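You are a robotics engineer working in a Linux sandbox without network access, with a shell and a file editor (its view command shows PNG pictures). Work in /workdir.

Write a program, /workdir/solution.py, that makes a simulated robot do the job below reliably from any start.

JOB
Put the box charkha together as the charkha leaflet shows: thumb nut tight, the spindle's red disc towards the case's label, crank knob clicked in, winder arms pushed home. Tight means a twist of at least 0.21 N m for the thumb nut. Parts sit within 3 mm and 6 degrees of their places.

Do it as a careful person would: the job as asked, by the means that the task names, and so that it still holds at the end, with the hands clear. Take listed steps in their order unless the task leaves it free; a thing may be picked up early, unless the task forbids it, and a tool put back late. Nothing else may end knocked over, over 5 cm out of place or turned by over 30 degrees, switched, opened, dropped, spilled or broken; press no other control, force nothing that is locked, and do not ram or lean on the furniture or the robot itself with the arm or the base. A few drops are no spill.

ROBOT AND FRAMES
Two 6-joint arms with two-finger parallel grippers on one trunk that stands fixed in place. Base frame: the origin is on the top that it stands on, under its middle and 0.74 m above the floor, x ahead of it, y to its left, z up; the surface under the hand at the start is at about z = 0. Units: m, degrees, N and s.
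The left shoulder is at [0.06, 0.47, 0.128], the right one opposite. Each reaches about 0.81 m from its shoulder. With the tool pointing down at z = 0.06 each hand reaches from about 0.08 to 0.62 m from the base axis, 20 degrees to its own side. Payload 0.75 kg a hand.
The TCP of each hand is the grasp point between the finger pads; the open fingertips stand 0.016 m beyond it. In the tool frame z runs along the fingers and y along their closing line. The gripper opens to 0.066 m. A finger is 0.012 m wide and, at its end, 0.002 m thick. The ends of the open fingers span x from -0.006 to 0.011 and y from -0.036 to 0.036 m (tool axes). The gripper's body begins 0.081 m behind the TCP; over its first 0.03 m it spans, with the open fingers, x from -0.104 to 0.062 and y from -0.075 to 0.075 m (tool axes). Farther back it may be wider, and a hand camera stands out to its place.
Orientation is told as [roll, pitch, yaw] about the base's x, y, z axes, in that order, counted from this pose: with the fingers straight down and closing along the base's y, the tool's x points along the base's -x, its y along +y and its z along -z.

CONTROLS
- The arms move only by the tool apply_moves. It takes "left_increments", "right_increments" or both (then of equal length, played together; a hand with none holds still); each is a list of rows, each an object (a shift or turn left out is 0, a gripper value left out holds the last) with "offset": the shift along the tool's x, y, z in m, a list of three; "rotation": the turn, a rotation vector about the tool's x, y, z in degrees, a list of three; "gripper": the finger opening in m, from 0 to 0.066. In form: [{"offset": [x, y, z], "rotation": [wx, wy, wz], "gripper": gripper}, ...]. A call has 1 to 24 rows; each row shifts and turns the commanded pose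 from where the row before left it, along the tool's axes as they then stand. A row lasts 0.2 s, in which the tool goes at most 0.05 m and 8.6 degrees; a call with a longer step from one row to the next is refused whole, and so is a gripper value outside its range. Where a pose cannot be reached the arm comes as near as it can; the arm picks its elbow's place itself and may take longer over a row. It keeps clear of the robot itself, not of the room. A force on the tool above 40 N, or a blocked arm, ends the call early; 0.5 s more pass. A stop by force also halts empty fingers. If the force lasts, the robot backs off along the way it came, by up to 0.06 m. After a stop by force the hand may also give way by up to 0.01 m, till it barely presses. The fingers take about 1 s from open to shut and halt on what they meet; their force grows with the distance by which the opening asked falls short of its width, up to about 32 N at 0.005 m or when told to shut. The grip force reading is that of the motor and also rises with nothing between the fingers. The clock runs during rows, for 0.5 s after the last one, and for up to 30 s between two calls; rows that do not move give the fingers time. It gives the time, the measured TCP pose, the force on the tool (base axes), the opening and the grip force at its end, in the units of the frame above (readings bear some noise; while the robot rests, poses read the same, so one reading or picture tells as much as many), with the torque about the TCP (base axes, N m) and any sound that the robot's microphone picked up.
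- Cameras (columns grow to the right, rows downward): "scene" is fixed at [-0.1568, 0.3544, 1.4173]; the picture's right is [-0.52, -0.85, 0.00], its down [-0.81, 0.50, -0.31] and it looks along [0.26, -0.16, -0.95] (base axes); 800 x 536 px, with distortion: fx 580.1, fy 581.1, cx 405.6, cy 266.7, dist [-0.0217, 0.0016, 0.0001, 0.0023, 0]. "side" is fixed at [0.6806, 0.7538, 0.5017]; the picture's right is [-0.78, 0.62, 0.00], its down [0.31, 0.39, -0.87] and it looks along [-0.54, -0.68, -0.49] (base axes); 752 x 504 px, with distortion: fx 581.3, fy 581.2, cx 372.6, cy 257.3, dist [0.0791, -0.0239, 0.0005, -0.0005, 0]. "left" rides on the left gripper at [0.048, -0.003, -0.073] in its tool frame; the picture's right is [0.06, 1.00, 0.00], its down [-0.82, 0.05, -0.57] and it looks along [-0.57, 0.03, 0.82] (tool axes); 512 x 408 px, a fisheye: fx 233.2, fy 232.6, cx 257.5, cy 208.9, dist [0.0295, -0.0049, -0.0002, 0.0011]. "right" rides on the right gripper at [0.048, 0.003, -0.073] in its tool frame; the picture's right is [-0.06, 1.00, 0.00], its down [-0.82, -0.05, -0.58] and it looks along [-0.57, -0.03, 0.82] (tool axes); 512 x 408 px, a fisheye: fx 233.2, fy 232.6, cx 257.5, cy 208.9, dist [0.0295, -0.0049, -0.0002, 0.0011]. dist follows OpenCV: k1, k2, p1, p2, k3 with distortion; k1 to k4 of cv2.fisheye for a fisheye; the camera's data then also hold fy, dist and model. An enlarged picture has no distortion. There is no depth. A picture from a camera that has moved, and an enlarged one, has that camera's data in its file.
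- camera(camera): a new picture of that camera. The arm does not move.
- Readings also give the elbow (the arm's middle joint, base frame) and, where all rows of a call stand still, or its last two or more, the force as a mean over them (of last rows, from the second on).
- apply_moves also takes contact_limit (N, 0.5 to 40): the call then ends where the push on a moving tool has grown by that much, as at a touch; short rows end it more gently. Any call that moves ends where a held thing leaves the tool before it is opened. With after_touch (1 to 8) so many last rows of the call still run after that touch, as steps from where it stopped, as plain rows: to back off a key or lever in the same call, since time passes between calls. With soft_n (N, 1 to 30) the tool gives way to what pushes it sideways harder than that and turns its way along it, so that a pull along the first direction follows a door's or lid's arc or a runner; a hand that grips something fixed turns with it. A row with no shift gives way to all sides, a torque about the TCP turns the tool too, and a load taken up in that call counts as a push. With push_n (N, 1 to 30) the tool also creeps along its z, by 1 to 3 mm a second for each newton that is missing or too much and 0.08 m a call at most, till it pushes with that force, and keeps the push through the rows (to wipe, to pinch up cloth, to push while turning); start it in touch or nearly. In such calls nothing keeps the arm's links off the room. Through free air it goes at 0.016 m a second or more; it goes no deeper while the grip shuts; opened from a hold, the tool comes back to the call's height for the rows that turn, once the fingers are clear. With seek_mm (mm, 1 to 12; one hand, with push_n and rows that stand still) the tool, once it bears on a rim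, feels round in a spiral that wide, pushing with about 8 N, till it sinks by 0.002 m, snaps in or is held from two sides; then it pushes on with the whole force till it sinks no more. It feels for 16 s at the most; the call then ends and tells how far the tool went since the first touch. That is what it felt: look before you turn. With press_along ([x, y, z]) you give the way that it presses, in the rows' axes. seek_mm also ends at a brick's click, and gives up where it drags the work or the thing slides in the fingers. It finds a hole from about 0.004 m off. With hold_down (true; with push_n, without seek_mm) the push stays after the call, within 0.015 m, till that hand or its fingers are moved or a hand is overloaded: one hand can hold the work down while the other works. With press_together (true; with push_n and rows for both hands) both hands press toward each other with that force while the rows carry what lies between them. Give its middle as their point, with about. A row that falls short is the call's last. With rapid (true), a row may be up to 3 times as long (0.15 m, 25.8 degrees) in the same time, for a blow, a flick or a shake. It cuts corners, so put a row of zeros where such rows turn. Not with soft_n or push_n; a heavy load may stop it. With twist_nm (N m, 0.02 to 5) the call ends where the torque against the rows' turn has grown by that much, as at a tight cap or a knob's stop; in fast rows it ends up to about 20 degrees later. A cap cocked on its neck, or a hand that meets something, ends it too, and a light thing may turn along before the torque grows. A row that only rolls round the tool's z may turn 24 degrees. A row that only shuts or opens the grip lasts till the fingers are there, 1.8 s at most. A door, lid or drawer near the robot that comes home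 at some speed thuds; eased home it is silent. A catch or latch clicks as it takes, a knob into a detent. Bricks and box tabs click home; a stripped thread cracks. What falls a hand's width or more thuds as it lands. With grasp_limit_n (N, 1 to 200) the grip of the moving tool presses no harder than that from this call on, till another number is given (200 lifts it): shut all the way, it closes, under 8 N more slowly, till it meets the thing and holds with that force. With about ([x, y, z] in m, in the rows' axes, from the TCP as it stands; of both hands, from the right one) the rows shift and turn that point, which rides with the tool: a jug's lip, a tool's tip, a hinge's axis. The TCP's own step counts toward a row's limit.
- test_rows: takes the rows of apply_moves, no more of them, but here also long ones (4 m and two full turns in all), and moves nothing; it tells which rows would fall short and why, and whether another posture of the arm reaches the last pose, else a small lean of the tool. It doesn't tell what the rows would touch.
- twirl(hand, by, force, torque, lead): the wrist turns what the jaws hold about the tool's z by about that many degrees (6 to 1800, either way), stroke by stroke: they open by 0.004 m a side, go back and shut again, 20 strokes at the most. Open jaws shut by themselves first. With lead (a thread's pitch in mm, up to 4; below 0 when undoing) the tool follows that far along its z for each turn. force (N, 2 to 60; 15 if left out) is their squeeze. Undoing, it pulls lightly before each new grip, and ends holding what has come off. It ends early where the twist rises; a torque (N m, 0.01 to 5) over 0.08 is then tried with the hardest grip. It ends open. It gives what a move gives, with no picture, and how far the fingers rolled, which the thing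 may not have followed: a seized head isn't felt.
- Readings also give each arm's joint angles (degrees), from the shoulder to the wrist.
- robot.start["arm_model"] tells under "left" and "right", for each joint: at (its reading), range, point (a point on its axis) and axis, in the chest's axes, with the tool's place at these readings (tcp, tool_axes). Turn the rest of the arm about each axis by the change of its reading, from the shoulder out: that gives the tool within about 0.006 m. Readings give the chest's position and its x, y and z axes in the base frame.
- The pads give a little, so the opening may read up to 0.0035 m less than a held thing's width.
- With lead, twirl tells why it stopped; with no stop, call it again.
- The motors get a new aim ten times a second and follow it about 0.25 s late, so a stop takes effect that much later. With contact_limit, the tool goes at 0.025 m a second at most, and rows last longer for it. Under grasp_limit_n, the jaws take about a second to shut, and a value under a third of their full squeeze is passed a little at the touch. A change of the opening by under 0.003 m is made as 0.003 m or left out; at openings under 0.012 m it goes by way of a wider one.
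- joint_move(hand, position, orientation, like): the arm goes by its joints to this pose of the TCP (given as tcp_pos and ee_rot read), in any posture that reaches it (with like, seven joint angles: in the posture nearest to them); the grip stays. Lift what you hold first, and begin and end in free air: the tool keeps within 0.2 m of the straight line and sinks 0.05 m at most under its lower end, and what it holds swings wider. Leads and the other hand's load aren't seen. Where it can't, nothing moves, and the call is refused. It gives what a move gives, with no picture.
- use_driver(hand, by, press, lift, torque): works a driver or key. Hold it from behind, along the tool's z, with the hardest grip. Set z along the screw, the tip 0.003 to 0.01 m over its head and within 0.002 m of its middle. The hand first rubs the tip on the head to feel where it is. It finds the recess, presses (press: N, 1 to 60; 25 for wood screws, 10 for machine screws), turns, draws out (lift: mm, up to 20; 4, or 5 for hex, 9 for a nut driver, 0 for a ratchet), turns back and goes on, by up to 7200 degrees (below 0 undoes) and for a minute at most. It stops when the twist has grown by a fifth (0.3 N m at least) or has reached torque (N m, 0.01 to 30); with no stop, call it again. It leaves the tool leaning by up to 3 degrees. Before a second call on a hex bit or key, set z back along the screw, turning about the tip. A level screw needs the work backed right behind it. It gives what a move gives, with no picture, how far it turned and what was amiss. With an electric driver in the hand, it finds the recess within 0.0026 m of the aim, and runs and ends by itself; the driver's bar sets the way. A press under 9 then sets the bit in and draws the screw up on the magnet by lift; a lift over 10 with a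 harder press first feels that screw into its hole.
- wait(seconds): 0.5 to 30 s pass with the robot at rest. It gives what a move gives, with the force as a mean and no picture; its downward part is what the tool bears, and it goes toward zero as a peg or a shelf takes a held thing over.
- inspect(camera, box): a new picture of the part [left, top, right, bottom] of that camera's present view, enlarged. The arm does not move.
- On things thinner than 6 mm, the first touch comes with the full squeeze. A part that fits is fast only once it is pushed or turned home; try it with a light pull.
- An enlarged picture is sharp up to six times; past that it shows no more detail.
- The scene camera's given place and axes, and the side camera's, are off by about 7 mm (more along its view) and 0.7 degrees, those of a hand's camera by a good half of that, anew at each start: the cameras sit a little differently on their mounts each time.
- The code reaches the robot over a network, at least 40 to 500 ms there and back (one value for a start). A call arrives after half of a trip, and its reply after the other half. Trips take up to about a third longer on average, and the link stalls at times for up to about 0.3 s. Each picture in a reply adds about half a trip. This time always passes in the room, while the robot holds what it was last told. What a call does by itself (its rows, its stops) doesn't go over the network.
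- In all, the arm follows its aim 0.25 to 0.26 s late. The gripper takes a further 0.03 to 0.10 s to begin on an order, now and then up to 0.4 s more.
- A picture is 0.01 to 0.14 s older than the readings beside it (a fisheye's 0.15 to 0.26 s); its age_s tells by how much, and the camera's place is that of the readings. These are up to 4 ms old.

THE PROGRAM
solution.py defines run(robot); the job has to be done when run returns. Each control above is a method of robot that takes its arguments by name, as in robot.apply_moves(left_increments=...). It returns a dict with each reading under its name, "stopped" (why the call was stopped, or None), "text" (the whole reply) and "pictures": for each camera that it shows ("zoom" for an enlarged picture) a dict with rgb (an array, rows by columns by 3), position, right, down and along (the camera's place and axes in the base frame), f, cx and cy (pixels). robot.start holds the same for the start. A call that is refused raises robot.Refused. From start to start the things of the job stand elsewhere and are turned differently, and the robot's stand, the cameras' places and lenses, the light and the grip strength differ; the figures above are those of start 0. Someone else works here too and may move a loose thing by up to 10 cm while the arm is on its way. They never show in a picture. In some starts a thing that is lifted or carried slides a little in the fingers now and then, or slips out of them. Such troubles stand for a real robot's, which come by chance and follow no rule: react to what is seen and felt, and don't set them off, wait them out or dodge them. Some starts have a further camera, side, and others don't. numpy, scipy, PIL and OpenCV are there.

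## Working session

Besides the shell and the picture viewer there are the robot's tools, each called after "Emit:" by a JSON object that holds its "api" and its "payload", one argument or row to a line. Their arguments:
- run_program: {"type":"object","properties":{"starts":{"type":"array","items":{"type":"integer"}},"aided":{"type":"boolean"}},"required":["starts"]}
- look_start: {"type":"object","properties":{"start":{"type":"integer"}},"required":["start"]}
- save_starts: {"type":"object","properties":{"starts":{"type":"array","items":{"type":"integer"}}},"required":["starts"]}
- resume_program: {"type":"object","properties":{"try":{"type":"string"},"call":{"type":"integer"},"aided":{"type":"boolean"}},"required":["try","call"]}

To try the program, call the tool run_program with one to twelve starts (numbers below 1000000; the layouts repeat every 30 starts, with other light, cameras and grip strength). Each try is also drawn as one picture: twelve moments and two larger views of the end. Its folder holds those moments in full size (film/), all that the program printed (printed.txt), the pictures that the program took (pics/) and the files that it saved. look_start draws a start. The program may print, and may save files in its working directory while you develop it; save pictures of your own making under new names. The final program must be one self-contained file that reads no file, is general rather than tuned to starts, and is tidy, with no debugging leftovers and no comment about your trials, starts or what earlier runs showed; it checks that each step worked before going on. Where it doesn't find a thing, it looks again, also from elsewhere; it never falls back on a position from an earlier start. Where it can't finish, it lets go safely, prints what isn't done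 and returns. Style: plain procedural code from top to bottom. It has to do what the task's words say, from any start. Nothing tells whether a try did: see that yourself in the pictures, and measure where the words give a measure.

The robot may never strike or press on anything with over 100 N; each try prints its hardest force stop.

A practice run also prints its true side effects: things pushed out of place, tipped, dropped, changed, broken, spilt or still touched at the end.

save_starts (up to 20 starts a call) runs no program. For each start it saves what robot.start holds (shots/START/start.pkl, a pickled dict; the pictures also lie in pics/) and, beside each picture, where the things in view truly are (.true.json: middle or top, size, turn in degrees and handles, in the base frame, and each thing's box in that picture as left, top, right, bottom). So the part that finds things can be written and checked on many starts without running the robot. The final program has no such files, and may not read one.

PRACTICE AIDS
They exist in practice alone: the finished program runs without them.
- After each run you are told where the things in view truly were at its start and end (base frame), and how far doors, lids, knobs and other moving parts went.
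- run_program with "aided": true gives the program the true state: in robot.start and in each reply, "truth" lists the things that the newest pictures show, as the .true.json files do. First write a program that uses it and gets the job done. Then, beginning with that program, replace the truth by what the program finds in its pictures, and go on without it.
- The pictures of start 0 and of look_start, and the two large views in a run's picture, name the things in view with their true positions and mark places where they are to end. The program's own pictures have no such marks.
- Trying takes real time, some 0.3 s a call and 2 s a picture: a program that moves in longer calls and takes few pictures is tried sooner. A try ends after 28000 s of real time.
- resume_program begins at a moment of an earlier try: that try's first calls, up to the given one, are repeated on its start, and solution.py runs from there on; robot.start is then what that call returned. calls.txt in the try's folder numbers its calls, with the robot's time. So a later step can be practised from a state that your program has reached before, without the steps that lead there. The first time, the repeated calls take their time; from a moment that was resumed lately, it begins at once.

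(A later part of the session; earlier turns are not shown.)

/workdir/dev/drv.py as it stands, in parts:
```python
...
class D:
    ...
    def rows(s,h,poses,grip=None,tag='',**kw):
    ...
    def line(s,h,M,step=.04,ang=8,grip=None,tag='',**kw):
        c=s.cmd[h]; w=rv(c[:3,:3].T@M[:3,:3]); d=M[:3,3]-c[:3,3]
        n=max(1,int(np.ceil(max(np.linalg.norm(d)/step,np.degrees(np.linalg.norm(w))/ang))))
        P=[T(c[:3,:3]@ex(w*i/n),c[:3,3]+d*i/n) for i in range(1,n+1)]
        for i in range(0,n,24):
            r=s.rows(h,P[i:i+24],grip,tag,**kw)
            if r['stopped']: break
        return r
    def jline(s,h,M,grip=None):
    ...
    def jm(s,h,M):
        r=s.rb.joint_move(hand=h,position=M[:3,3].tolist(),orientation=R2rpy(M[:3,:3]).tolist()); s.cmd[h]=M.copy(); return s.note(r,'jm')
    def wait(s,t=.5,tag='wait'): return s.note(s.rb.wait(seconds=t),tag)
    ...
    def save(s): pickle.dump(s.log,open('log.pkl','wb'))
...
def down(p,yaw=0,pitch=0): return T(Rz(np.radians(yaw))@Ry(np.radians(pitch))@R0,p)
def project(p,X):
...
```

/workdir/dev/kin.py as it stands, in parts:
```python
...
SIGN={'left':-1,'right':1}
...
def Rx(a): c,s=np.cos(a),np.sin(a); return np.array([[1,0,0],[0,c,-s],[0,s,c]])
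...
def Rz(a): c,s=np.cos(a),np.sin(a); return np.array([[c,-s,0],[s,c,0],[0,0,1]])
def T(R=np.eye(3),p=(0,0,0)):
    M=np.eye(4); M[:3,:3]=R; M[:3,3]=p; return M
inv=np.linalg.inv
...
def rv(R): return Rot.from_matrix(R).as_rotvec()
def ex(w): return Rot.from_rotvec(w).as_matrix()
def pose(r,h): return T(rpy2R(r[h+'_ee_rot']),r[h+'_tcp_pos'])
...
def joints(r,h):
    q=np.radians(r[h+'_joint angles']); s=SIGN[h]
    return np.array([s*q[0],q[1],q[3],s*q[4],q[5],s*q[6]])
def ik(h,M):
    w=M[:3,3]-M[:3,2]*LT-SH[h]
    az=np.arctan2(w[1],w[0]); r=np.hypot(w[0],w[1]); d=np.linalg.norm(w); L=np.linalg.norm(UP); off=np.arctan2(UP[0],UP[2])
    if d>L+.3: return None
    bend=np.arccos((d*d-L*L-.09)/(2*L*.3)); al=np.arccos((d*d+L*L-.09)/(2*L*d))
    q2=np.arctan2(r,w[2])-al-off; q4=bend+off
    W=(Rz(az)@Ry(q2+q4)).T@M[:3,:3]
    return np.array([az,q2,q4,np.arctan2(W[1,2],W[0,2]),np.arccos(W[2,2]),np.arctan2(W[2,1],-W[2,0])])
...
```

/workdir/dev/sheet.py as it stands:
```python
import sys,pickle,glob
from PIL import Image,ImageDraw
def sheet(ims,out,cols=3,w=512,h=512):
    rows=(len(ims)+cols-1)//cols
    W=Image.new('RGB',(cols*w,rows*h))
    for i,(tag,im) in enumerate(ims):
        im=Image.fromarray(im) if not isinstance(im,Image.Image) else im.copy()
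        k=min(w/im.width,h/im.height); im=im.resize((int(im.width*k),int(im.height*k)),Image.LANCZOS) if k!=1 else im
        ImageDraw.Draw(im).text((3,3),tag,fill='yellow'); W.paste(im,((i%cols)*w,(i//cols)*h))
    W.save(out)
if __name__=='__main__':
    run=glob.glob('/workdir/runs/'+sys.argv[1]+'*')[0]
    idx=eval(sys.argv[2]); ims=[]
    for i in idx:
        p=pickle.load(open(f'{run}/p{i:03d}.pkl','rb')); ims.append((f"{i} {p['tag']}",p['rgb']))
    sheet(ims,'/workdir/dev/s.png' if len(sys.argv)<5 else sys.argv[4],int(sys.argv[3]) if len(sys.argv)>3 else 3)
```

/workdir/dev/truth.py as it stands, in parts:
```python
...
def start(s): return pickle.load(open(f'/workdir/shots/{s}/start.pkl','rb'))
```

```bash
cd /workdir/dev; cat > vis.py <<'EOF'
import numpy as np, cv2
from kin import *
MM=1e-3
def loft(rings):
    """Solid through a stack of convex polygons with equal corner counts."""
    V=np.asarray(rings,float)*MM; K,N,_=V.shape
    axis=V[-1].mean(0)-V[0].mean(0)
    cap=np.cross(V[0],np.roll(V[0],-1,0)).sum(0); cap/=np.linalg.norm(cap)
    if cap@axis<0: V=V[:,::-1]; cap=-cap
    W=np.roll(V,-1,1)
    n=np.cross(W[1:]-V[:-1],V[1:]-W[:-1]); n/=np.linalg.norm(n,axis=2,keepdims=True)
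    band=np.concatenate([np.tile(-cap,(1,N,1)),n,np.tile(cap,(1,N,1))])
    E=np.concatenate([np.stack([V,W,band[:-1],band[1:]],2).reshape(-1,4,3),np.stack([V[:-1],V[1:],n,np.roll(n,1,1)],2).reshape(-1,4,3)])
    cells=[]
    for k in range(K-1):
        if (V[k+1,0]-V[k,0])@cap>1e-6:
            nn=np.vstack([n[k],-cap,cap]); pp=np.vstack([V[k],V[k,0],V[k+1,0]])
            cells.append(np.c_[nn,(nn*pp).sum(1)])
    return {'edges':E,'cells':cells}
def rect(x0,x1,y0,y1,z): return [(x0,y0,z),(x1,y0,z),(x1,y1,z),(x0,y1,z)]
def box(x0,x1,y0,y1,z0,z1): return loft([rect(x0,x1,y0,y1,z0),rect(x0,x1,y0,y1,z1)])
def circle(r,z,x=0,y=0,n=32):
    a=np.arange(n)*2*np.pi/n; r=r*(1+(np.pi/n)**2/3); return np.c_[x+r*np.cos(a),y+r*np.sin(a),np.full(n,z)]
def lathe(profile,x=0,y=0,n=32): return loft([circle(r,z,x,y,n) for r,z in profile])
def mark(points,normal):
    V=np.asarray(points,float)*MM; n=np.tile(normal,(len(V),1))
    return {'edges':np.stack([V,np.roll(V,-1,0),n,np.zeros_like(n)],1),'cells':[]}
def join(*parts): return {'edges':np.concatenate([p['edges'] for p in parts]),'cells':sum([p['cells'] for p in parts],[])}
def placed(m,M):
    R,p=M[:3,:3],M[:3,3]; E=m['edges']@R.T; E[:,:2]+=p
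    return {'edges':E,'cells':[np.c_[c[:,:3]@R.T,c[:,3]+c[:,:3]@R.T@p] for c in m['cells']]}
def apply(M,X): return X@M[:3,:3].T+M[:3,3]
def pix(v,X):
    x,y,z=X[...,0],X[...,1],X[...,2]
    if v.get('model')=='fisheye':
        r=np.hypot(x,y)+1e-12; t=np.arctan2(r,z); k=v['dist']; td=t*(1+k[0]*t**2+k[1]*t**4+k[2]*t**6+k[3]*t**8)
        return np.stack([v['cx']+v['f']*td*x/r,v['cy']+v['fy']*td*y/r],-1)
    z=np.maximum(z,1e-3); x=x/z;y=y/z
    if v.get('model')=='radial':
        k1,k2,p1,p2,k3=v['dist']; r2=x*x+y*y; g=1+k1*r2+k2*r2**2+k3*r2**3
        x,y=x*g+2*p1*x*y+p2*(r2+2*x*x),y*g+p1*(r2+2*y*y)+2*p2*x*y
    return np.stack([v['cx']+v['f']*x,v['cy']+v.get('fy',v['f'])*y],-1)
def campose(p):
    U,_,Vt=np.linalg.svd(np.c_[p['right'],p['down'],p['along']]); return T(U@Vt,p['position'])
def hidden(cells,eye,X,slack=4e-4):
    d=X-eye; end=1-slack/np.linalg.norm(d,axis=1); out=np.zeros(len(X),bool)
    for c in cells:
        den=d@c[:,:3].T; num=c[:,3]-5e-5-c[:,:3]@eye
        t=num/np.where(np.abs(den)<1e-12,1e-12,den)
        lo=np.where(den<0,t,0).max(1); hi=np.where(den>=0,t,9).min(1)
        out|=(lo<hi)&(lo<end)
    return out
def inside(v,u,m=4):
    H,W=v['rgb'].shape[:2]; ok=(u[...,0]>m)&(u[...,0]<W-1-m)&(u[...,1]>m)&(u[...,1]<H-1-m)
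    if v.get('model')=='fisheye': ok&=np.hypot(u[...,0]-v['cx'],u[...,1]-v['cy'])<245-m
    return ok
def outline(m,M,v,gap=6,others=()):
    """edge index and place along it of the visible samples; M: camera from object"""
    eye=inv(M)[:3,3]; E=m['edges']; d=eye-E[:,0]
    f1=(d*E[:,2]).sum(1)>0; f2=(d*E[:,3]).sum(1)>0
    idx=np.flatnonzero((f1!=f2)|(f1&((E[:,2]*E[:,3]).sum(1)<.9)))
    A,B=apply(M,E[idx,0]),apply(M,E[idx,1]); dv=B-A
    s=np.clip(-(A*dv).sum(1)/(dv*dv).sum(1),0,1); near=np.linalg.norm(A+s[:,None]*dv,axis=1)
    span=np.linalg.norm(np.cross(A,B),axis=1)/(np.linalg.norm(A,axis=1)*np.linalg.norm(B,axis=1))
    span=np.where((A*B).sum(1)<0,2.,span)
    cum=np.r_[0,np.cumsum(span*v['f']/gap)]; at=np.arange(.5,cum[-1]); k=np.searchsorted(cum,at)-1
    t=(at-cum[k])/(cum[k+1]-cum[k]); i=idx[k]
    X=E[i,0]+t[:,None]*(E[i,1]-E[i,0]); Xc=apply(M,X)
    ok=inside(v,pix(v,Xc))&(Xc[:,2]>.01); i,t,X,Xc=i[ok],t[ok],X[ok],Xc[ok]
    ok=~hidden(m['cells'],eye,X)
    for o,Mo in others:
        Mi=inv(Mo); ok&=~hidden(o['cells'],Mi[:3,3],apply(Mi,Xc))
    return i[ok],t[ok]
def points(m,i,t):
    E=m['edges']; d=E[i,1]-E[i,0]; return E[i,0]+t[:,None]*d,d/np.linalg.norm(d,axis=1,keepdims=True)
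def normals(v,Xc,Dc):
    u=pix(v,Xc); t=pix(v,Xc+1e-5*Dc)-u; t/=np.linalg.norm(t,axis=1,keepdims=True)+1e-15
    return u,np.c_[-t[:,1],t[:,0]]
def feat(v):
    if 'feat' not in v:
        g=np.log(v['rgb'].astype(np.float32)+24); v['feat']=np.dstack([g.mean(2),1.2*(g[...,0]-g[...,2]),1.2*(g[...,0]-g[...,1])])
    return v['feat']
def profiles(v,u,n,reach):
    s=np.arange(-reach-3,reach+3.01,.5); tan=np.c_[n[:,1],-n[:,0]]; P=0
    for k in (-1.5,0,1.5):
        g=((u+k*tan)[:,None]+s[None,:,None]*n[:,None]).astype(np.float32)
        P=P+cv2.remap(feat(v),g[...,0],g[...,1],cv2.INTER_CUBIC,borderMode=cv2.BORDER_REPLICATE)/3
    x=np.arange(-5,6)*.5; k=x*np.exp(-x*x/(2*.8**2)); k/=(k*x).sum()
    G=cv2.filter2D(P,-1,k[None].astype(np.float32))
    return s[5:-5],G[:,5:-5]
def search(v,u,n,reach):
    s,G=profiles(v,u,n,reach); S=np.linalg.norm(G,axis=2)
    c=S[:,1:-1]; peak=(c>S[:,:-2])&(c>=S[:,2:])&(c>.015)
    sc=np.where(peak,c/(c+.08)*np.exp(-.5*(s[1:-1]/(reach*.6))**2),0); j=sc.argmax(1); r=np.arange(len(u))
    a,b,cc=S[r,j],S[r,j+1],S[r,j+2]
    return s[j+1]+.25*(a-cc)/np.minimum(a-2*b+cc,-1e-6),np.where(sc[r,j]>0,b/(b+.08),0)
def draw(v,items,scale=1,gain=1):
    im=cv2.resize(np.clip(v['rgb']*float(gain),0,255).astype(np.uint8),None,fx=scale,fy=scale,interpolation=cv2.INTER_CUBIC)
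    for k,(m,M) in enumerate(items):
        i,t=outline(m,M,v,4/scale,[o for j,o in enumerate(items) if j!=k]); X,_=points(m,i,t)
        for p in (pix(v,apply(M,X))+.5)*scale-.5:
            im[int(round(p[1])),int(round(p[0]))]=(0,255,0) if k%2==0 else (0,255,255)
            im[int(round(p[1])),int(round(p[0]))+1]=(0,255,0) if k%2==0 else (0,255,255)
    return im
EOF
cat > dims.py <<'EOF'
# joint fit of dimensions and per-view poses
import pickle,json,glob
from PIL import Image
from vis import *
from sheet import sheet
def load(run,i):
    d=glob.glob(f'/workdir/runs/{run}*')[0]
    return pickle.load(open(f'{d}/p{i:03d}.pkl','rb'))
def loadz(run,i,kind='zoom'):
    d=glob.glob(f'/workdir/runs/{run}*')[0]
    p=json.load(open(f'{d}/pics/{i:03d}_{kind}.json')); p['rgb']=np.array(Image.open(f'{d}/pics/{i:03d}_{kind}.png').convert('RGB')); return p
def twist(x): return T(ex(x[3:6]),x[:3])
def masked(v,u):
    if 'dark' not in v:
        g=cv2.blur(v['rgb'].astype(np.float32),(5,5)); m=((g.max(2)<75)&(g.max(2)-g.min(2)<12)).astype(np.uint8)
        m=cv2.morphologyEx(m,cv2.MORPH_OPEN,np.ones((21,21),np.uint8)); v['dark']=cv2.dilate(m,np.ones((11,11),np.uint8))
    return v['dark'][u[:,1].astype(int),u[:,0].astype(int)]>0
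def fitdims(build,P,free,views,Ms,reaches=(16,12,8,6,4,4,3,3,2,2,2),prior=3.,mask=True,fixpose=False):
    P=dict(P); P0=dict(P); Ms=list(Ms); nv=len(views); nf=len(free)
    for it,reach in enumerate(reaches):
        m=build(**P); ms=[build(**{**P,k:P[k]+.01}) for k in free]
        H=np.eye(6*nv+nf)*1e-3; g=np.zeros(6*nv+nf); stats=[]
        for k,v in enumerate(views):
            M=Ms[k]; i,t=outline(m,M,v,4); X,D=points(m,i,t); u,n=normals(v,apply(M,X),D@M[:3,:3].T)
            d,w=search(v,u,n,reach)
            if mask: w=w*~masked(v,u)
            J=np.zeros((len(u),6*nv+nf))
            for a in range(6):
                e=np.zeros(6); e[a]=1e-5; J[:,6*k+a]=((pix(v,apply(M@twist(e),X))-u)*n).sum(1)/1e-5
            for a in range(nf): J[:,6*nv+a]=((pix(v,apply(M,points(ms[a],i,t)[0]))-u)*n).sum(1)/.01
            stats.append((J,d,w))
            H[6*k+np.arange(6),6*k+np.arange(6)]+=np.r_[[1/.005**2]*3,[1/.03**2]*3]
        x=np.zeros(6*nv+nf)
        for a,kk in enumerate(free):
            pr=prior if it>=2 else .05
            H[6*nv+a,6*nv+a]+=1/pr**2*4; g[6*nv+a]+=(P0[kk]-P[kk])/pr**2*4
        for _ in range(5):
            HH=H.copy(); gg=g.copy()
            for J,d,w in stats:
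                ww=w/(1+((d-J@x)/(reach*.25))**2)**2; HH+=J.T@(J*ww[:,None]); gg+=J.T@(d*ww)
            x=np.linalg.solve(HH,gg)
        for k in range(nv): Ms[k]=Ms[k]@twist(x[6*k:6*k+6])
        for a,kk in enumerate(free): P[kk]+=x[6*nv+a]
    sd=np.sqrt(np.diag(inv(HH)))
    print(' '.join('%s=%.2f(%.2f)'%(k,P[k],sd[6*nv+a]) for a,k in enumerate(free)))
    print('inliers',[round(float(((np.abs(d)<1)&(w>0)).mean()),2) for J,d,w in stats])
    return P,Ms
def pnp(v,M,X,U):
    from scipy.optimize import least_squares
    X=np.array(X,float)*MM
    s=least_squares(lambda x:np.r_[(pix(v,apply(M@twist(x),X))-U).ravel(),x[:3]/.02,x[3:]/.1],np.zeros(6))
    return M@twist(s.x)
def coarse(m,M,v,span=60):
    # image-plane shift search by turning the camera
    best=None
    i,t=outline(m,M,v,5); X,D=points(m,i,t); u,n=normals(v,apply(M,X),D@M[:3,:3].T)
    F=cv2.GaussianBlur(feat(v),(0,0),3); gx=cv2.Sobel(F,-1,1,0)/8; gy=cv2.Sobel(F,-1,0,1)/8
    H,W=F.shape[:2]
    for dx in range(-span,span+1,3):
        for dy in range(-span,span+1,3):
            a=np.clip(u[:,0]+dx,0,W-1).astype(int); b=np.clip(u[:,1]+dy,0,H-1).astype(int)
            s=np.linalg.norm(gx[b,a]*n[:,:1]+gy[b,a]*n[:,1:],axis=1); s=(s/(s+.03)).sum()
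            if best is None or s>best[0]: best=(s,dx,dy)
    return pnp(v,M,X[::10]/MM,u[::10]+best[1:])
def obj(c,yaw,z=0): return T(Rz(np.radians(yaw)),[c[0],c[1],z])
EOF
cat > d_case.py <<'EOF'
from dims import *
def case(L=190,W=80,rim=23,wall=7,floor=16,sx=-109,sh=44,a1=-23,h1=86,a2=104,h2=66,r=3,rs=3,ch=1,rx0=-168,rx1=-127,ry=33,rw=3,rh=23):
    pin=lambda x,h,r: lathe([(r,floor),(r,h-ch),(r-ch,h)],x,0,16)
    return join(loft([rect(-L,L,-W,W,0),rect(-L,L,-W,W,rim),rect(-L+wall,L-wall,-W+wall,W-wall,rim+1e-3)])|{'cells':[]},
      mark(rect(-L+wall,L-wall,-W+wall,W-wall,floor),(0,0,1)),
      {'edges':np.zeros((0,4,3)),'cells':box(-L,L,-W,W,0,floor)['cells']+box(-L,L,-W,-W+wall,0,rim)['cells']+box(-L,L,W-wall,W,0,rim)['cells']+box(-L,-L+wall,-W,W,0,rim)['cells']+box(L-wall,L,-W,W,0,rim)['cells']},
      mark(rect(-L+wall,L-wall,-W+wall,W-wall,rim),(0,0,1)),
      pin(sx,sh,rs),pin(a1,h1,r),pin(a2,h2,r),box(rx0,rx1,ry-rw,ry+rw,floor,rh),box(rx0,rx1,-ry-rw,-ry+rw,floor,rh))
if __name__=='__main__':
  import inspect
  P={k:v.default for k,v in inspect.signature(case).parameters.items()}
  W=obj([.25,.03],-90)
  views=[loadz('003',9),loadz('003',10)]+[load('006',i) for i in (15,17,19,14,16,18)]
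  m=case(**P)
  Ms=[coarse(m,inv(campose(v))@W,v,90 if v['f']>300 else 20) for v in views]
  for k in (2,3,4): Ms[k]=None
  P1,M1=fitdims(case,P,[],views[5:],Ms[5:],(12,10,8,6,5,4,3,3))
  Ms[2:5]=M1; Ms[5:]=M1
  P,Ms=fitdims(case,P,[k for k in P if k not in('L',)],views,Ms,(12,10,8,8,6,6,4,4,3,3,2,2,2))
  m=case(**P)
  sheet([(str(k),draw(v,[(m,M)])) for k,(v,M) in enumerate(zip(views,Ms))][:6],'s.png',3,640,540)
  for v,M in zip(views,Ms):
    E=inv(campose(v))@W@inv(M); print(np.round(E[:3,3]*1000,1),np.round(np.degrees(rv(E[:3,:3])),2))
EOF
time python3 d_case.py
```

```text
inliers [0.73, 0.63, 0.73]
W=79.91(0.08) rim=22.29(0.12) wall=6.76(0.04) floor=14.74(0.13) sx=-108.29(0.16) sh=41.58(0.47) a1=-22.34(0.18) h1=85.08(0.25) a2=104.75(0.22) h2=64.01(0.25) r=2.97(0.02) rs=3.00(0.05) ch=1.03(0.08) rx0=-166.90(0.13) rx1=-126.07(0.12) ry=33.17(0.05) rw=3.72(0.03) rh=14.94(0.16)
inliers [0.93, 0.88, 0.76, 0.87, 0.95, 0.84, 0.67, 0.77]
[-7.3  4.1 -6.1] [-0.37  0.56  0.13]
[2.2 4.  0.2] [-0.2  -0.14  0.15]
[-4.5  3.3 -0.9] [ 0.88  0.41 -0.6 ]
[-4.8  4.6  0.8] [-0.49  2.13 -0.69]
[-6.7  6.8 -0. ] [ 0.2   1.03 -0.58]
[-5.   4.5  1.3] [ 0.78  0.58 -0.49]
[-5.2  5.9  1.3] [-0.23  2.32 -0.58]
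[-5.4  7.6  1.6] [ 0.25  0.91 -0.9 ]
real	0m4.631s
user	0m5.804s
sys	0m0.156s
```

View /workdir/dev/s.png

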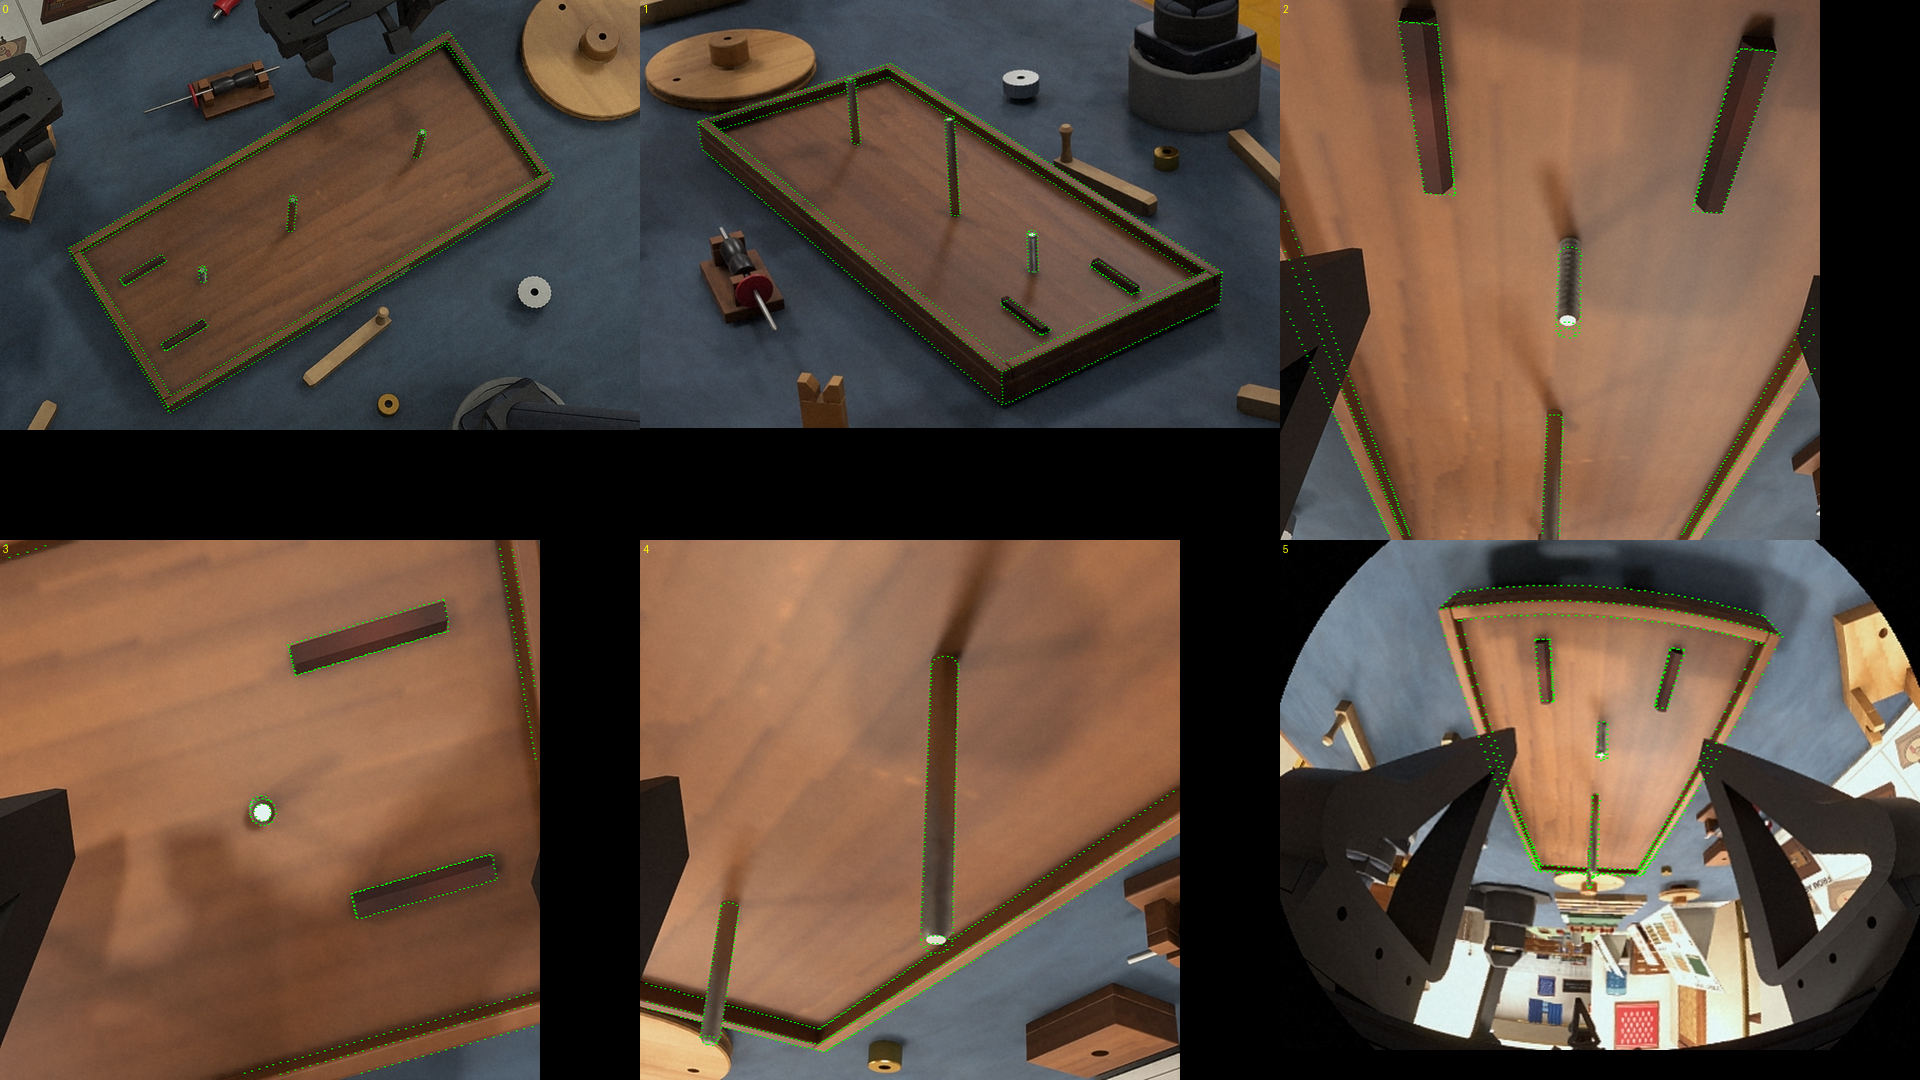

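```bash
cd /workdir; cat > solution.py <<'EOF'
import sys; sys.path.insert(0,'/workdir/dev')
from drv import *
def run(robot):
    d=D(robot)
    tr=robot.start['truth']
    tr=tr['things'] if isinstance(tr,dict) else tr
    c=np.array([t for t in tr if t['name']=='charkha case'][0]['centre'][:2])
    print('case',c, time.time())
    rng=np.random.default_rng(int(abs(robot.start['left_tcp_pos'][0])*1e4))
    d.jm('right',down([.25,-.35,.25]))
    for h in ('left','right'):
        s=-SIGN[h]
        d.jm(h,down([.25,.25*s,.2],-40*s))
        d.wait()
        for g in (.066,.045,.025,.0):
            d.rows(h,[d.cmd[h]],grip=g); d.wait(); d.pic(h,tag='fing'); d.pic(h,[140,110,375,345],tag='fingz')
        d.rows(h,[d.cmd[h]],grip=.066)
        n=0
        while n<22:
            X=np.r_[c+[rng.uniform(-.03,.03),s*rng.uniform(-.12,.17)],.03]
            R=down([0,0,0],-s*rng.uniform(-60,170),rng.uniform(-25,25))[:3,:3]@Rx(np.radians(rng.uniform(-12,12)))
            dist=rng.uniform(.13,.3)
            v=np.array([-.3,0,.95]); v/=np.linalg.norm(v)
            M=T(R,X-R@(v*dist+np.array([.048,0,-.073])))
            a=ik(h,M)
            if a is None or a[2]<np.radians(25) or abs(a[5])>2.9 or a[4]>2.1 or M[2,3]<.07 or M[0,3]>c[0]+.12 or M[0,3]<.17: continue
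            if M[2,3]<.125 and min(abs(M[1,3]-c[1]-.023),abs(M[1,3]-c[1]+.104))<.07: continue
            k=d.cmd[h].copy()
            if k[2,3]<.14: k[2,3]=.14; d.line(h,k)
            N=M.copy(); N[2,3]=max(N[2,3],.14); d.jline(h,N); d.line(h,M); d.wait()
            pic=d.pic(h,tag='case')
            if n%2==0:
                P=np.array([[c[0],c[1]+.108,.03],[c[0],c[1]+.022,.05],[c[0],c[1]-.105,.04]])
                P=P[np.linalg.norm(P-X,axis=1).argmin()]
                u=project(pic,P)[0]; w=70; u=np.clip(u,w+30,[512-w-30,408-w-30])
                d.pic(h,[u[0]-w,u[1]-w,u[0]+w,u[1]+w],tag='casez')
            n+=1
        k=d.cmd[h].copy(); k[2,3]=max(k[2,3],.16); d.line(h,k)
        d.jline(h,down([.25,.38*s,.25]))
    d.save(); print(time.time())
EOF
```

```text
(no output)
```

Emit:
{"api": "run_program", "payload": {
  "starts": [0,2,3,5],
  "aided": true
}}

```text
start 0: the program ran to its end; ended at 262 s after 251 calls; force stops 0; side effects: none; picture: runs/007_start0/film.png
truly, at the start (base frame, m): brass bush middle [0.081, 0.063, 0.006], turned -117.0 degrees; brass bush middle [0.381, -0.194, 0.006], turned 129.0 degrees; large wheel middle [0.254, -0.268, 0.016], turned 6.0 degrees; small wheel middle [0.446, -0.325, 0.02], turned 142.0 degrees; spindle holder middle [0.421, 0.226, 0.023], turned 133.0 degrees; spindle middle [0.391, 0.043, 0.021], turned 169.0 degrees; winder hub middle [0.407, 0.388, 0.021], turned 135.0 degrees; winder arm middle [0.139, 0.067, 0.02], turned -82.0 degrees; winder arm middle [0.204, 0.334, 0.02], turned 121.0 degrees; winder arm middle [0.035, 0.332, 0.02], turned -136.0 degrees; winder arm middle [0.033, 0.109, 0.02], turned 73.0 degrees; crank knob middle [0.462, -0.016, 0.009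], turned 44.0 degrees; thumb nut middle [0.097, -0.091, 0.009], turned -148.0 degrees; charkha case middle [0.25, 0.03, 0.043], turned -90.0 degrees; spindle rest middle [0.388, 0.023, 0.013], turned -101.0 degrees; knob block middle [0.44, -0.095, 0.01], turned -90.0 degrees
truly, at the end (base frame, m): brass bush middle [0.081, 0.063, 0.006], turned -117.0 degrees; brass bush middle [0.381, -0.194, 0.006], turned 129.0 degrees; large wheel middle [0.254, -0.268, 0.016], turned 6.0 degrees; small wheel middle [0.446, -0.325, 0.02], turned 142.0 degrees; spindle holder middle [0.421, 0.226, 0.023], turned 133.0 degrees; spindle middle [0.391, 0.043, 0.021], turned 169.0 degrees; winder hub middle [0.407, 0.388, 0.021], turned 135.0 degrees; winder arm middle [0.139, 0.067, 0.02], turned -82.0 degrees; winder arm middle [0.204, 0.334, 0.02], turned 121.0 degrees; winder arm middle [0.035, 0.332, 0.02], turned -136.0 degrees; winder arm middle [0.033, 0.109, 0.02], turned 73.0 degrees; crank knob middle [0.462, -0.016, 0.009], turned 44.0 degrees; thumb nut middle [0.097, -0.091, 0.009], turned -148.0 degrees; dobby lag middle [0.285, -0.422, 0.009], turned 0.0 degrees; dobby lag middle [0.285, -0.478, 0.009], turned 0.0 degrees; dobby lag middle [0.285, -0.534, 0.009], turned 0.0 degrees
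case [0.25 0.03] 1798291443.3849843
1798291885.8432755

start 2: the program ran to its end; ended at 367 s after 251 calls; force stops 0; side effects: none; picture: runs/007_start2/film.png
truly, at the start (base frame, m): brass bush middle [0.375, 0.163, 0.006], turned -159.0 degrees; brass bush middle [0.338, -0.199, 0.006], turned -8.0 degrees; large wheel middle [0.077, -0.21, 0.016], turned 87.0 degrees; small wheel middle [0.446, -0.251, 0.02], turned -6.0 degrees; spindle holder middle [0.499, 0.315, 0.023], turned -48.0 degrees; spindle middle [0.395, 0.024, 0.021], turned 171.0 degrees; winder hub middle [0.403, 0.433, 0.021], turned -21.0 degrees; winder arm middle [0.083, 0.074, 0.02], turned 168.0 degrees; winder arm middle [0.337, 0.264, 0.02], turned -28.0 degrees; winder arm middle [0.183, 0.293, 0.02], turned 48.0 degrees; winder arm middle [0.31, 0.392, 0.02], turned -149.0 degrees; crank knob middle [0.46, 0.094, 0.009], turned -40.0 degrees; thumb nut middle [0.251, -0.232, 0.009], turned -37.0 degrees; spindle rest middle [0.392, 0.005, 0.013], turned -99.0 degrees; knob block middle [0.44, -0.095, 0.01], turned -90.0 degrees; charkha case middle [0.25, 0.03, 0.043], turned -90.0 degrees
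truly, at the end (base frame, m): brass bush middle [0.375, 0.163, 0.006], turned -159.0 degrees; brass bush middle [0.338, -0.199, 0.006], turned -8.0 degrees; large wheel middle [0.077, -0.21, 0.016], turned 87.0 degrees; small wheel middle [0.446, -0.251, 0.02], turned -6.0 degrees; spindle holder middle [0.499, 0.315, 0.023], turned -48.0 degrees; spindle middle [0.395, 0.024, 0.021], turned 171.0 degrees; winder hub middle [0.403, 0.433, 0.021], turned -21.0 degrees; winder arm middle [0.083, 0.074, 0.02], turned 168.0 degrees; winder arm middle [0.337, 0.264, 0.02], turned -28.0 degrees; winder arm middle [0.183, 0.293, 0.02], turned 48.0 degrees; winder arm middle [0.31, 0.392, 0.02], turned -149.0 degrees; crank knob middle [0.46, 0.094, 0.009], turned -40.0 degrees; thumb nut middle [0.251, -0.232, 0.009], turned -37.0 degrees; dobby lag middle [0.285, -0.422, 0.009], turned 0.0 degrees; dobby lag middle [0.285, -0.478, 0.009], turned 0.0 degrees; dobby lag middle [0.285, -0.534, 0.009], turned 0.0 degrees
case [0.25 0.03] 1798291441.9563084
1798291988.0151749

start 3: the program ran to its end; ended at 285 s after 257 calls; force stops 0; side effects: none; picture: runs/007_start3/film.png
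truly, at the start (base frame, m): brass bush middle [0.102, 0.082, 0.006], turned -164.0 degrees; brass bush middle [0.36, -0.263, 0.006], turned 119.0 degrees; large wheel middle [0.166, -0.304, 0.016], turned -20.0 degrees; small wheel middle [0.512, -0.282, 0.02], turned 145.0 degrees; spindle holder middle [0.416, 0.274, 0.023], turned 1.0 degrees; spindle middle [0.4, 0.051, 0.021], turned 160.0 degrees; winder hub middle [0.295, 0.343, 0.021], turned 171.0 degrees; winder arm middle [0.063, 0.204, 0.02], turned -41.0 degrees; winder arm middle [0.175, 0.371, 0.02], turned -144.0 degrees; winder arm middle [0.406, 0.181, 0.02], turned 145.0 degrees; winder arm middle [0.093, 0.309, 0.02], turned 81.0 degrees; crank knob middle [0.465, 0.012, 0.009], turned -12.0 degrees; thumb nut middle [0.364, -0.167, 0.009], turned -107.0 degrees; knob block middle [0.44, -0.095, 0.01], turned -90.0 degrees; spindle rest middle [0.394, 0.032, 0.013], turned -110.0 degrees; charkha case middle [0.25, 0.03, 0.043], turned -90.0 degrees
truly, at the end (base frame, m): brass bush middle [0.102, 0.082, 0.006], turned -164.0 degrees; brass bush middle [0.36, -0.263, 0.006], turned 119.0 degrees; large wheel middle [0.166, -0.304, 0.016], turned -20.0 degrees; small wheel middle [0.512, -0.282, 0.02], turned 145.0 degrees; spindle holder middle [0.416, 0.274, 0.023], turned 1.0 degrees; spindle middle [0.4, 0.051, 0.021], turned 160.0 degrees; winder hub middle [0.295, 0.343, 0.021], turned 171.0 degrees; winder arm middle [0.063, 0.204, 0.02], turned -41.0 degrees; winder arm middle [0.175, 0.371, 0.02], turned -144.0 degrees; winder arm middle [0.406, 0.181, 0.02], turned 145.0 degrees; winder arm middle [0.093, 0.309, 0.02], turned 81.0 degrees; crank knob middle [0.465, 0.012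, 0.009], turned -12.0 degrees; thumb nut middle [0.364, -0.167, 0.009], turned -107.0 degrees; dobby lag middle [0.285, -0.422, 0.009], turned 0.0 degrees; dobby lag middle [0.285, -0.478, 0.009], turned 0.0 degrees; dobby lag middle [0.285, -0.534, 0.009], turned 0.0 degrees
case [0.25 0.03] 1798291442.978138
1798291917.55028

start 5: the program ran to its end; ended at 300 s after 252 calls; force stops 0; side effects: none; picture: runs/007_start5/film.png
truly, at the start (base frame, m): brass bush middle [0.179, 0.113, 0.006], turned 154.0 degrees; brass bush middle [0.429, -0.056, 0.006], turned 122.0 degrees; large wheel middle [0.132, -0.223, 0.016], turned 6.0 degrees; small wheel middle [0.364, -0.27, 0.02], turned 103.0 degrees; spindle holder middle [0.465, 0.398, 0.023], turned 5.0 degrees; spindle middle [0.421, 0.103, 0.021], turned -179.0 degrees; winder hub middle [0.028, 0.281, 0.021], turned -121.0 degrees; winder arm middle [0.125, 0.031, 0.02], turned 130.0 degrees; winder arm middle [0.447, 0.3, 0.02], turned -135.0 degrees; winder arm middle [0.142, 0.294, 0.02], turned -126.0 degrees; winder arm middle [0.363, 0.397, 0.02], turned 81.0 degrees; crank knob middle [0.515, 0.19, 0.009], turned 116.0 degrees; thumb nut middle [0.435, -0.143, 0.009], turned 21.0 degrees; charkha case middle [0.3, 0.08, 0.043], turned -90.0 degrees; spindle rest middle [0.422, 0.083, 0.013], turned -89.0 degrees; knob block middle [0.49, -0.045, 0.01], turned -90.0 degrees
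truly, at the end (base frame, m): brass bush middle [0.179, 0.113, 0.006], turned 154.0 degrees; brass bush middle [0.429, -0.056, 0.006], turned 122.0 degrees; large wheel middle [0.132, -0.223, 0.016], turned 6.0 degrees; small wheel middle [0.364, -0.27, 0.02], turned 103.0 degrees; spindle holder middle [0.465, 0.398, 0.023], turned 5.0 degrees; spindle middle [0.421, 0.103, 0.021], turned -179.0 degrees; winder hub middle [0.028, 0.281, 0.021], turned -121.0 degrees; winder arm middle [0.125, 0.031, 0.02], turned 130.0 degrees; winder arm middle [0.447, 0.3, 0.02], turned -135.0 degrees; winder arm middle [0.142, 0.294, 0.02], turned -126.0 degrees; winder arm middle [0.363, 0.397, 0.02], turned 81.0 degrees; crank knob middle [0.515, 0.19, 0.009], turned 116.0 degrees; thumb nut middle [0.435, -0.143, 0.009], turned 21.0 degrees; dobby lag middle [0.335, -0.428, 0.009], turned 0.0 degrees; dobby lag middle [0.335, -0.372, 0.009], turned 0.0 degrees; dobby lag middle [0.335, -0.484, 0.009], turned 0.0 degrees
case [0.3  0.08] 1798291443.1718898
1798291920.0154655
```

```bash
cd /workdir; cat runs/007*/printed.txt
```

```text
case [0.25 0.03] 1798291443.3849843
1798291885.8432755
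case [0.25 0.03] 1798291441.9563084
1798291988.0151749
case [0.25 0.03] 1798291442.978138
1798291917.55028
case [0.3  0.08] 1798291443.1718898
1798291920.0154655
```

```bash
cd /workdir/dev; cat > d_case.py <<'EOF'
from dims import *
def case(L=190,W=80,rim=22,wall=7,floor=14,sx=-108,sh=40,a1=-22,h1=86,a2=105,h2=64,r=3,rs=3,ch=1,cz=1.5,rx0=-166,rx1=-126,ry=33,rw=3,rh=18,rt=20,bev=.2):
    pin=lambda x,h,r: lathe([(r,floor),(r,h-cz),(r-ch,h)],x,0,16)
    rail=lambda y: loft([[(x,y-rw,floor),(x,y+rw,floor),(x,y+rw,rh),(x,y,rt),(x,y-rw,rh)] for x in (rx0,rx1)])
    return join(box(-L,L,-W,W,0,rim)|{'cells':[]},
      mark(rect(-L+wall,L-wall,-W+wall,W-wall,floor),(0,0,1)),
      {'edges':np.zeros((0,4,3)),'cells':box(-L,L,-W,W,0,floor)['cells']+box(-L,L,-W,-W+wall,0,rim)['cells']+box(-L,L,W-wall,W,0,rim)['cells']+box(-L,-L+wall,-W,W,0,rim)['cells']+box(L-wall,L,-W,W,0,rim)['cells']},
      mark(rect(-L+wall,L-wall,-W+wall,W-wall,rim),(0,0,1)),
      pin(sx,sh,rs),pin(a1,h1,r),pin(a2,h2,r),rail(ry),rail(-ry))
if __name__=='__main__':
  import inspect
  P={k:v.default for k,v in inspect.signature(case).parameters.items()}
  m=case(**P); out=[]
  for s,c in ((0,[.25,.03]),(2,[.25,.03]),(3,[.25,.03]),(5,[.3,.08])):
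    W=obj(c,-90)
    for i in range(len(glob.glob(f'/workdir/runs/007_start{s}/p0*.pkl'))):
        v=load(f'007_start{s}',i)
        if v['tag']=='case':
            M=coarse(m,inv(campose(v))@W,v,24)
            _,(M,)=fitdims(case,P,[],[v],[M],(10,8,6,5,4,3,3,2,2))
        if v['tag'] in('case','casez'): out.append((s,i,v['tag'],M,W))
  pickle.dump(out,open('casefits.pkl','wb'))
EOF
time python3 d_case.py | grep inl | tr -d 'inliers[]' | tr '\n' ' '
cat > e1.py <<'EOF'
from d_case import *
out=pickle.load(open('casefits.pkl','rb'))
for s,i,tag,M,W in out:
    if tag=='case' and s in(0,):
        v=load(f'007_start{s}',i); h=v['cam']; Ct=W@inv(M); Cr=campose(v); r=v['read']; Tr=pose(r,h); a=joints(r,h)
        Tt=Ct@inv(Cr)@Tr; e=np.r_[Tt[:3,3]-Tr[:3,3],rv(Tt[:3,:3]@Tr[:3,:3].T)]
        print(s,h,i,np.round(np.degrees(a)),'dp',np.round(e[:3]*1e3,1),'dr',np.round(np.degrees(e[3:]),1),'dq',np.round(np.degrees(np.linalg.solve(jac(h,a),e)),1))
EOF
python3 e1.py
```

```text
 0.62  0.46  0.49  0.62  0.65  0.83  0.6  0.62  0.69  0.69  0.81  0.86  0.82  0.63  0.66  0.43  0.81  0.64  0.62  0.64  0.82  0.72  0.34  0.46  0.52  0.83  0.65  0.72  0.79  0.39  0.46  0.52  0.59  0.25  0.33  0.49  0.56  0.55  0.45  0.9  0.4  0.42  0.98  0.68  0.65  0.69  0.32  0.36  0.49  0.34  0.42  0.34  0.51  0.4  0.45  0.31  0.44  0.22  0.46  0.45  0.45  0.45  0.4  0.53  0.5  0.41  0.74  0.63  0.51  0.69  0.75  0.6  0.38  0.88  0.92  0.88  0.59  0.34  0.47  0.67  0.9  0.77  0.42  0.69  0.34  0.63  0.89  0.32  0.71  0.65  0.83  0.83  0.58  0.53  0.89  0.55  0.43  0.41  0.68  0.9  0.87  0.67  0.78  0.57  0.62  0.44  0.87  0.68  0.7  0.7  0.55  0.52  0.5  0.63  0.52  0.77  0.5  0.79  0.56  0.53  0.58  0.6  0.9  0.87  0.7  0.65  0.56  0.49  0.63  0.6  0.59  0.72  0.6  0.52  0.65  0.53  0.58  0.56  0.83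  0.69  0.69  0.65  0.84  0.35  0.51  0.63  0.59  0.49  0.65  0.67  0.46  0.55  0.64  0.56  0.7  0.62  0.68  0.65  0.62  0.7  0.72  0.65  0.63  0.58  0.47  0.77  0.6  0.46  0.51  0.76  0.83  0.51  0.67  0.7  0.74  0.4 0 left 8 [-67.   2. 111.   9.  60. -42.] dp [ 3.2 -5.7  4.3] dr [ 0.4 -0.9  1.5] dq [-0.5  1.  -2.   1.3  1.4 -2.4]
0 left 10 [-57.  17.  77.  -2.  95.  31.] dp [ -0.3 -11.6   1.5] dr [ 0.9 -1.1  1. ] dq [-1.4  2.  -3.3  1.1  1.4 -2.6]
0 left 11 [-46.  21.  79. -23.  85. -98.] dp [-4.1  0.1  3.2] dr [ 2.  -2.6 -0.6] dq [-1.7 -0.9 -0.1  3.1  0.  -1.7]
0 left 13 [-60.   4.  89.  -2.  95. -62.] dp [ 3.6 -0.   4.5] dr [ 0.7 -2.5  1.7] dq [-0.7 -0.2 -0.8  2.1  0.2 -2.5]
0 left 14 [-60.  18.  76. -12.  88. -15.] dp [ 6.5 -7.8  2.2] dr [1.6 0.2 1.7] dq [-0.   2.9 -4.8  0.6  3.  -2.5]
0 left 16 [-67.  18.  77.   1.  82.  70.] dp [-2.7 -0.7  3.3] dr [ 0.2 -0.8  2. ] dq [-0.8 -0.2 -0.3  1.   0.5 -2.8]
0 left 17 [-59.  -6. 119.  -1.  62. -43.] dp [ 5.4 -1.3  3. ] dr [-0.5 -0.2  1.5] dq [ 0.7  0.2 -0.8  0.   0.1 -0.8]
0 left 19 [-73.   6.  94.  10.  89. -70.] dp [ 7.7 -5.7  6.6] dr [ 0.6 -0.7  2.3] dq [ 0.6  1.7 -3.4  0.6  2.3 -1.5]
0 left 20 [-43.   3. 105. -21.  68. 101.] dp [-3.7  3.6  1.5] dr [-0.2  0.4  1.2] dq [ 0.1 -1.1  1.2 -0.3 -0.3 -0.9]
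0 left 22 [-46.   3.  89.  -5.  98.  92.] dp [-4.2 -0.4  2.4] dr [ 1.5 -1.5  1.9] dq [-1.4 -0.6  0.2  1.5  0.1 -3.5]
0 left 23 [-59.   7. 102.  -4.  75. -81.] dp [ 6.2 -0.9  2.1] dr [ 1.2 -0.9  1.3] dq [ 0.1  0.9 -1.6  1.3  1.3 -1.8]
0 left 25 [-52. -12. 124.  -9.  57.  54.] dp [-2.4 -2.6  2.1] dr [ 0.8 -0.5  1.3] dq [-1.5  0.  -0.6  1.7  0.5 -3.6]
0 left 26 [-77.   6. 101.  17.  72. -84.] dp [ 3.5 -4.2  6. ] dr [-0.2 -1.4  1.7] dq [-0.3  0.6 -1.7  1.3  1.3 -2.2]
0 left 28 [-60.  26.  72.  -5.  95. -62.] dp [ 6.3 -7.6  1.4] dr [ 1.3 -1.   1.7] dq [-0.3  2.4 -4.1  1.   2.2 -2.3]
0 left 29 [-60.  23.  64.  12. 111.  97.] dp [-6.9 -2.2  3.6] dr [ 0.6 -2.7  2. ] dq [-1.6 -0.6  0.4  1.5  0.1 -3.8]
0 left 31 [-51.  40.  58. -17. 101. 135.] dp [-6.3  2.9  3.3] dr [-0.  -0.9  0.5] dq [-0.5 -2.4  3.4  0.5 -1.9 -0.6]
0 left 32 [-67.  16.  92.  10.  86.  42.] dp [-2.2 -5.7  2.8] dr [ 0.3 -2.   1.5] dq [-1.3  0.6 -1.2  1.2  0.8 -3.1]
0 left 34 [-58.  22.  74.   7.  98. 100.] dp [-6.7 -2.8  5. ] dr [ 0.9 -2.7  1.6] dq [-1.9 -0.6  0.1  1.9  0.4 -3.8]
0 left 35 [-63.  25.  74. -16.  81.  88.] dp [-2.5  3.1 -0.1] dr [-0.1 -0.5  1.1] dq [-0.2 -1.3  2.1  0.3 -1.5 -1. ]
0 left 37 [-56.   0. 101.  10.  81.  19.] dp [-0.5 -9.3 12.9] dr [ 2.4 -0.8  2.3] dq [-2.   2.1 -4.8  1.7  4.9 -3.9]
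0 left 38 [-58.   4. 104.  11.  78.  55.] dp [-2.7 -5.   2.9] dr [ 0.5 -1.8  1.6] dq [-1.7  0.2 -0.7  1.6  0.6 -3.7]
0 left 40 [-61.  20.  75.  -1.  88.  88.] dp [-4.1 -0.3  2.9] dr [ 0.6 -1.2  1.9] dq [-1.  -0.5  0.1  1.3  0.2 -3. ]
0 right 49 [66. 27. 71. -0. 78. 58.] dp [-2.4 -8.3 -1.1] dr [-1.3 -0.2 -2.2] dq [ 0.2 -1.   1.8 -0.9  0.3  2.5]
0 right 51 [ 77.  -5. 100. -16.  80. -68.] dp [-0.2 -7.9 -2.8] dr [-5.1  4.1 -3.5] dq [-1.7  2.8 -3.5  3.   6.7 -0.3]
0 right 52 [66. 37. 48.  6. 81. -1.] dp [ 1.3 -4.2 -3.5] dr [-3.4  5.7 -0. ] dq [-1.7  4.6 -8.1  4.   9.  -0.4]
0 right 54 [ 74.   0.  94. -10.  84.  -3.] dp [  0.1 -15.6  -2.7] dr [-1.3  4.9 -2.4] dq [-3.  -0.9  1.   4.5  2.3 -1.3]
0 right 55 [ 75.  17.  81. -12.  84.  90.] dp [ 7.6 -5.3  9. ] dr [-4.   5.4 -3. ] dq [-3.   3.  -6.6  4.4  8.6 -2.5]
0 right 57 [62. 25. 54. 13. 97. 90.] dp [ 3.2 -7.3  0.6] dr [-2.1  3.9 -0.6] dq [-1.7  1.9 -2.9  2.7  4.7  0.4]
0 right 58 [65. 13. 79.  4. 83. 68.] dp [ -3.6 -11.1  -3. ] dr [-0.9  2.5 -1.6] dq [-1.  -1.1  2.1  1.9  0.8  0.5]
0 right 60 [ 70.  26.  70.  -8. 107. -30.] dp [-0.4 -4.7  1. ] dr [-2.5  1.8 -1.3] dq [-0.7  1.2 -1.5  1.   3.2  0.1]
0 right 61 [ 48.  -2. 113.  17.  61. -45.] dp [-11.4  -1.9   1.9] dr [ 0.1  0.8 -0.2] dq [ 0.9 -1.5  1.4  0.5  0.3  1. ]
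0 right 63 [56. 38. 53. 18. 97. 73.] dp [1.5 2.8 2.3] dr [-2.8  4.3  0.4] dq [-0.7  5.4 -9.2  2.2  8.4  1.6]
0 right 64 [ 77.  27.  75. -17.  79.  99.] dp [-0.5 -9.1 -3.2] dr [-3.3  0.1 -3.4] dq [ 0.   1.2 -1.3 -0.4  4.2  2.4]
0 right 66 [ 66.  29.  66.   4.  87. -74.] dp [-6.2 -8.5  0.6] dr [-3.4  1.6  0.1] dq [ 0.2  0.6 -1.   0.1  4.1  0.4]
0 right 67 [ 64.  38.  47.   1.  97. -74.] dp [-3.2 -8.5 -1. ] dr [-2.4  3.6  0.2] dq [-0.9  1.3 -1.9  2.2  4.4 -0.9]
0 right 69 [ 60.  19.  71.  10.  83. 115.] dp [  1.  -11.  -10.5] dr [-1.2  4.5 -1.1] dq [-2.2  0.4  1.5  3.4  1.6 -0.9]
0 right 70 [69. 33. 46.  8. 95. 41.] dp [  5.4 -13.8 -11.9] dr [-1.3  3.6 -0.6] dq [-2.2 -1.6  5.2  3.  -0.9 -1.2]
0 right 72 [68. 12. 87.  7. 59. 14.] dp [ -1.6 -11.6 -15.5] dr [ 1.   2.  -0.1] dq [-1.4 -1.8  5.7  3.3 -3.9 -2.5]
0 right 73 [ 59.  43.  32.  14.  99. -28.] dp [-4.6 -8.3 -5.4] dr [-1.7  4.   2.4] dq [-1.   1.4 -1.3  3.1  4.  -1.7]
0 right 75 [59. 16. 76. 14. 89. 81.] dp [ 2.5 -8.3  3.7] dr [-0.6  4.4 -0.8] dq [-2.4  0.6 -1.   3.4  3.5 -0.8]
0 right 76 [61. 19. 76.  5. 95. 51.] dp [ -7.1 -10.7   1.1] dr [-0.1 -0.6 -0.4] dq [ 0.3 -2.8  4.  -0.4 -1.4  0.6]
0 right 78 [ 51.   2. 104.  17.  63. -37.] dp [-7.2 -5.6 -5.9] dr [1.2 2.8 0.1] dq [-1.2 -0.7  2.4  3.5 -0.3 -2.4]
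0 right 79 [ 61.  22.  75.   3.  85. 112.] dp [ 3.3 -8.9  1.9] dr [-1.2  4.1 -1.7] dq [-2.2  0.8 -1.5  2.9  3.7 -0.6]
0 right 81 [ 63.  43.  33.  18. 102. 107.] dp [ -0.5 -17.8   4. ] dr [-1.4  1.8  0.2] dq [-1.2 -3.9  6.6  1.  -0.2 -1.3]
real	0m20.981s
user	0m20.359s
sys	0m0.552s
```

```bash
cd /workdir/dev; cat > v1.py <<'EOF'
from d_case import *
out=pickle.load(open('casefits.pkl','rb')); m=case()
ims=[]
for s,i,tag,M,W in out:
    if (s,i) in ((0,10),(0,52),(0,63),(0,64),(2,11),(2,52)):
        v=load(f'007_start{s}',i); ims.append((f'{s} {i}',draw(v,[(m,M)],2)[:640,112:912]))
sheet(ims,'s.png',3,660,530)
EOF
python3 v1.py
```

```text
(no output)
```

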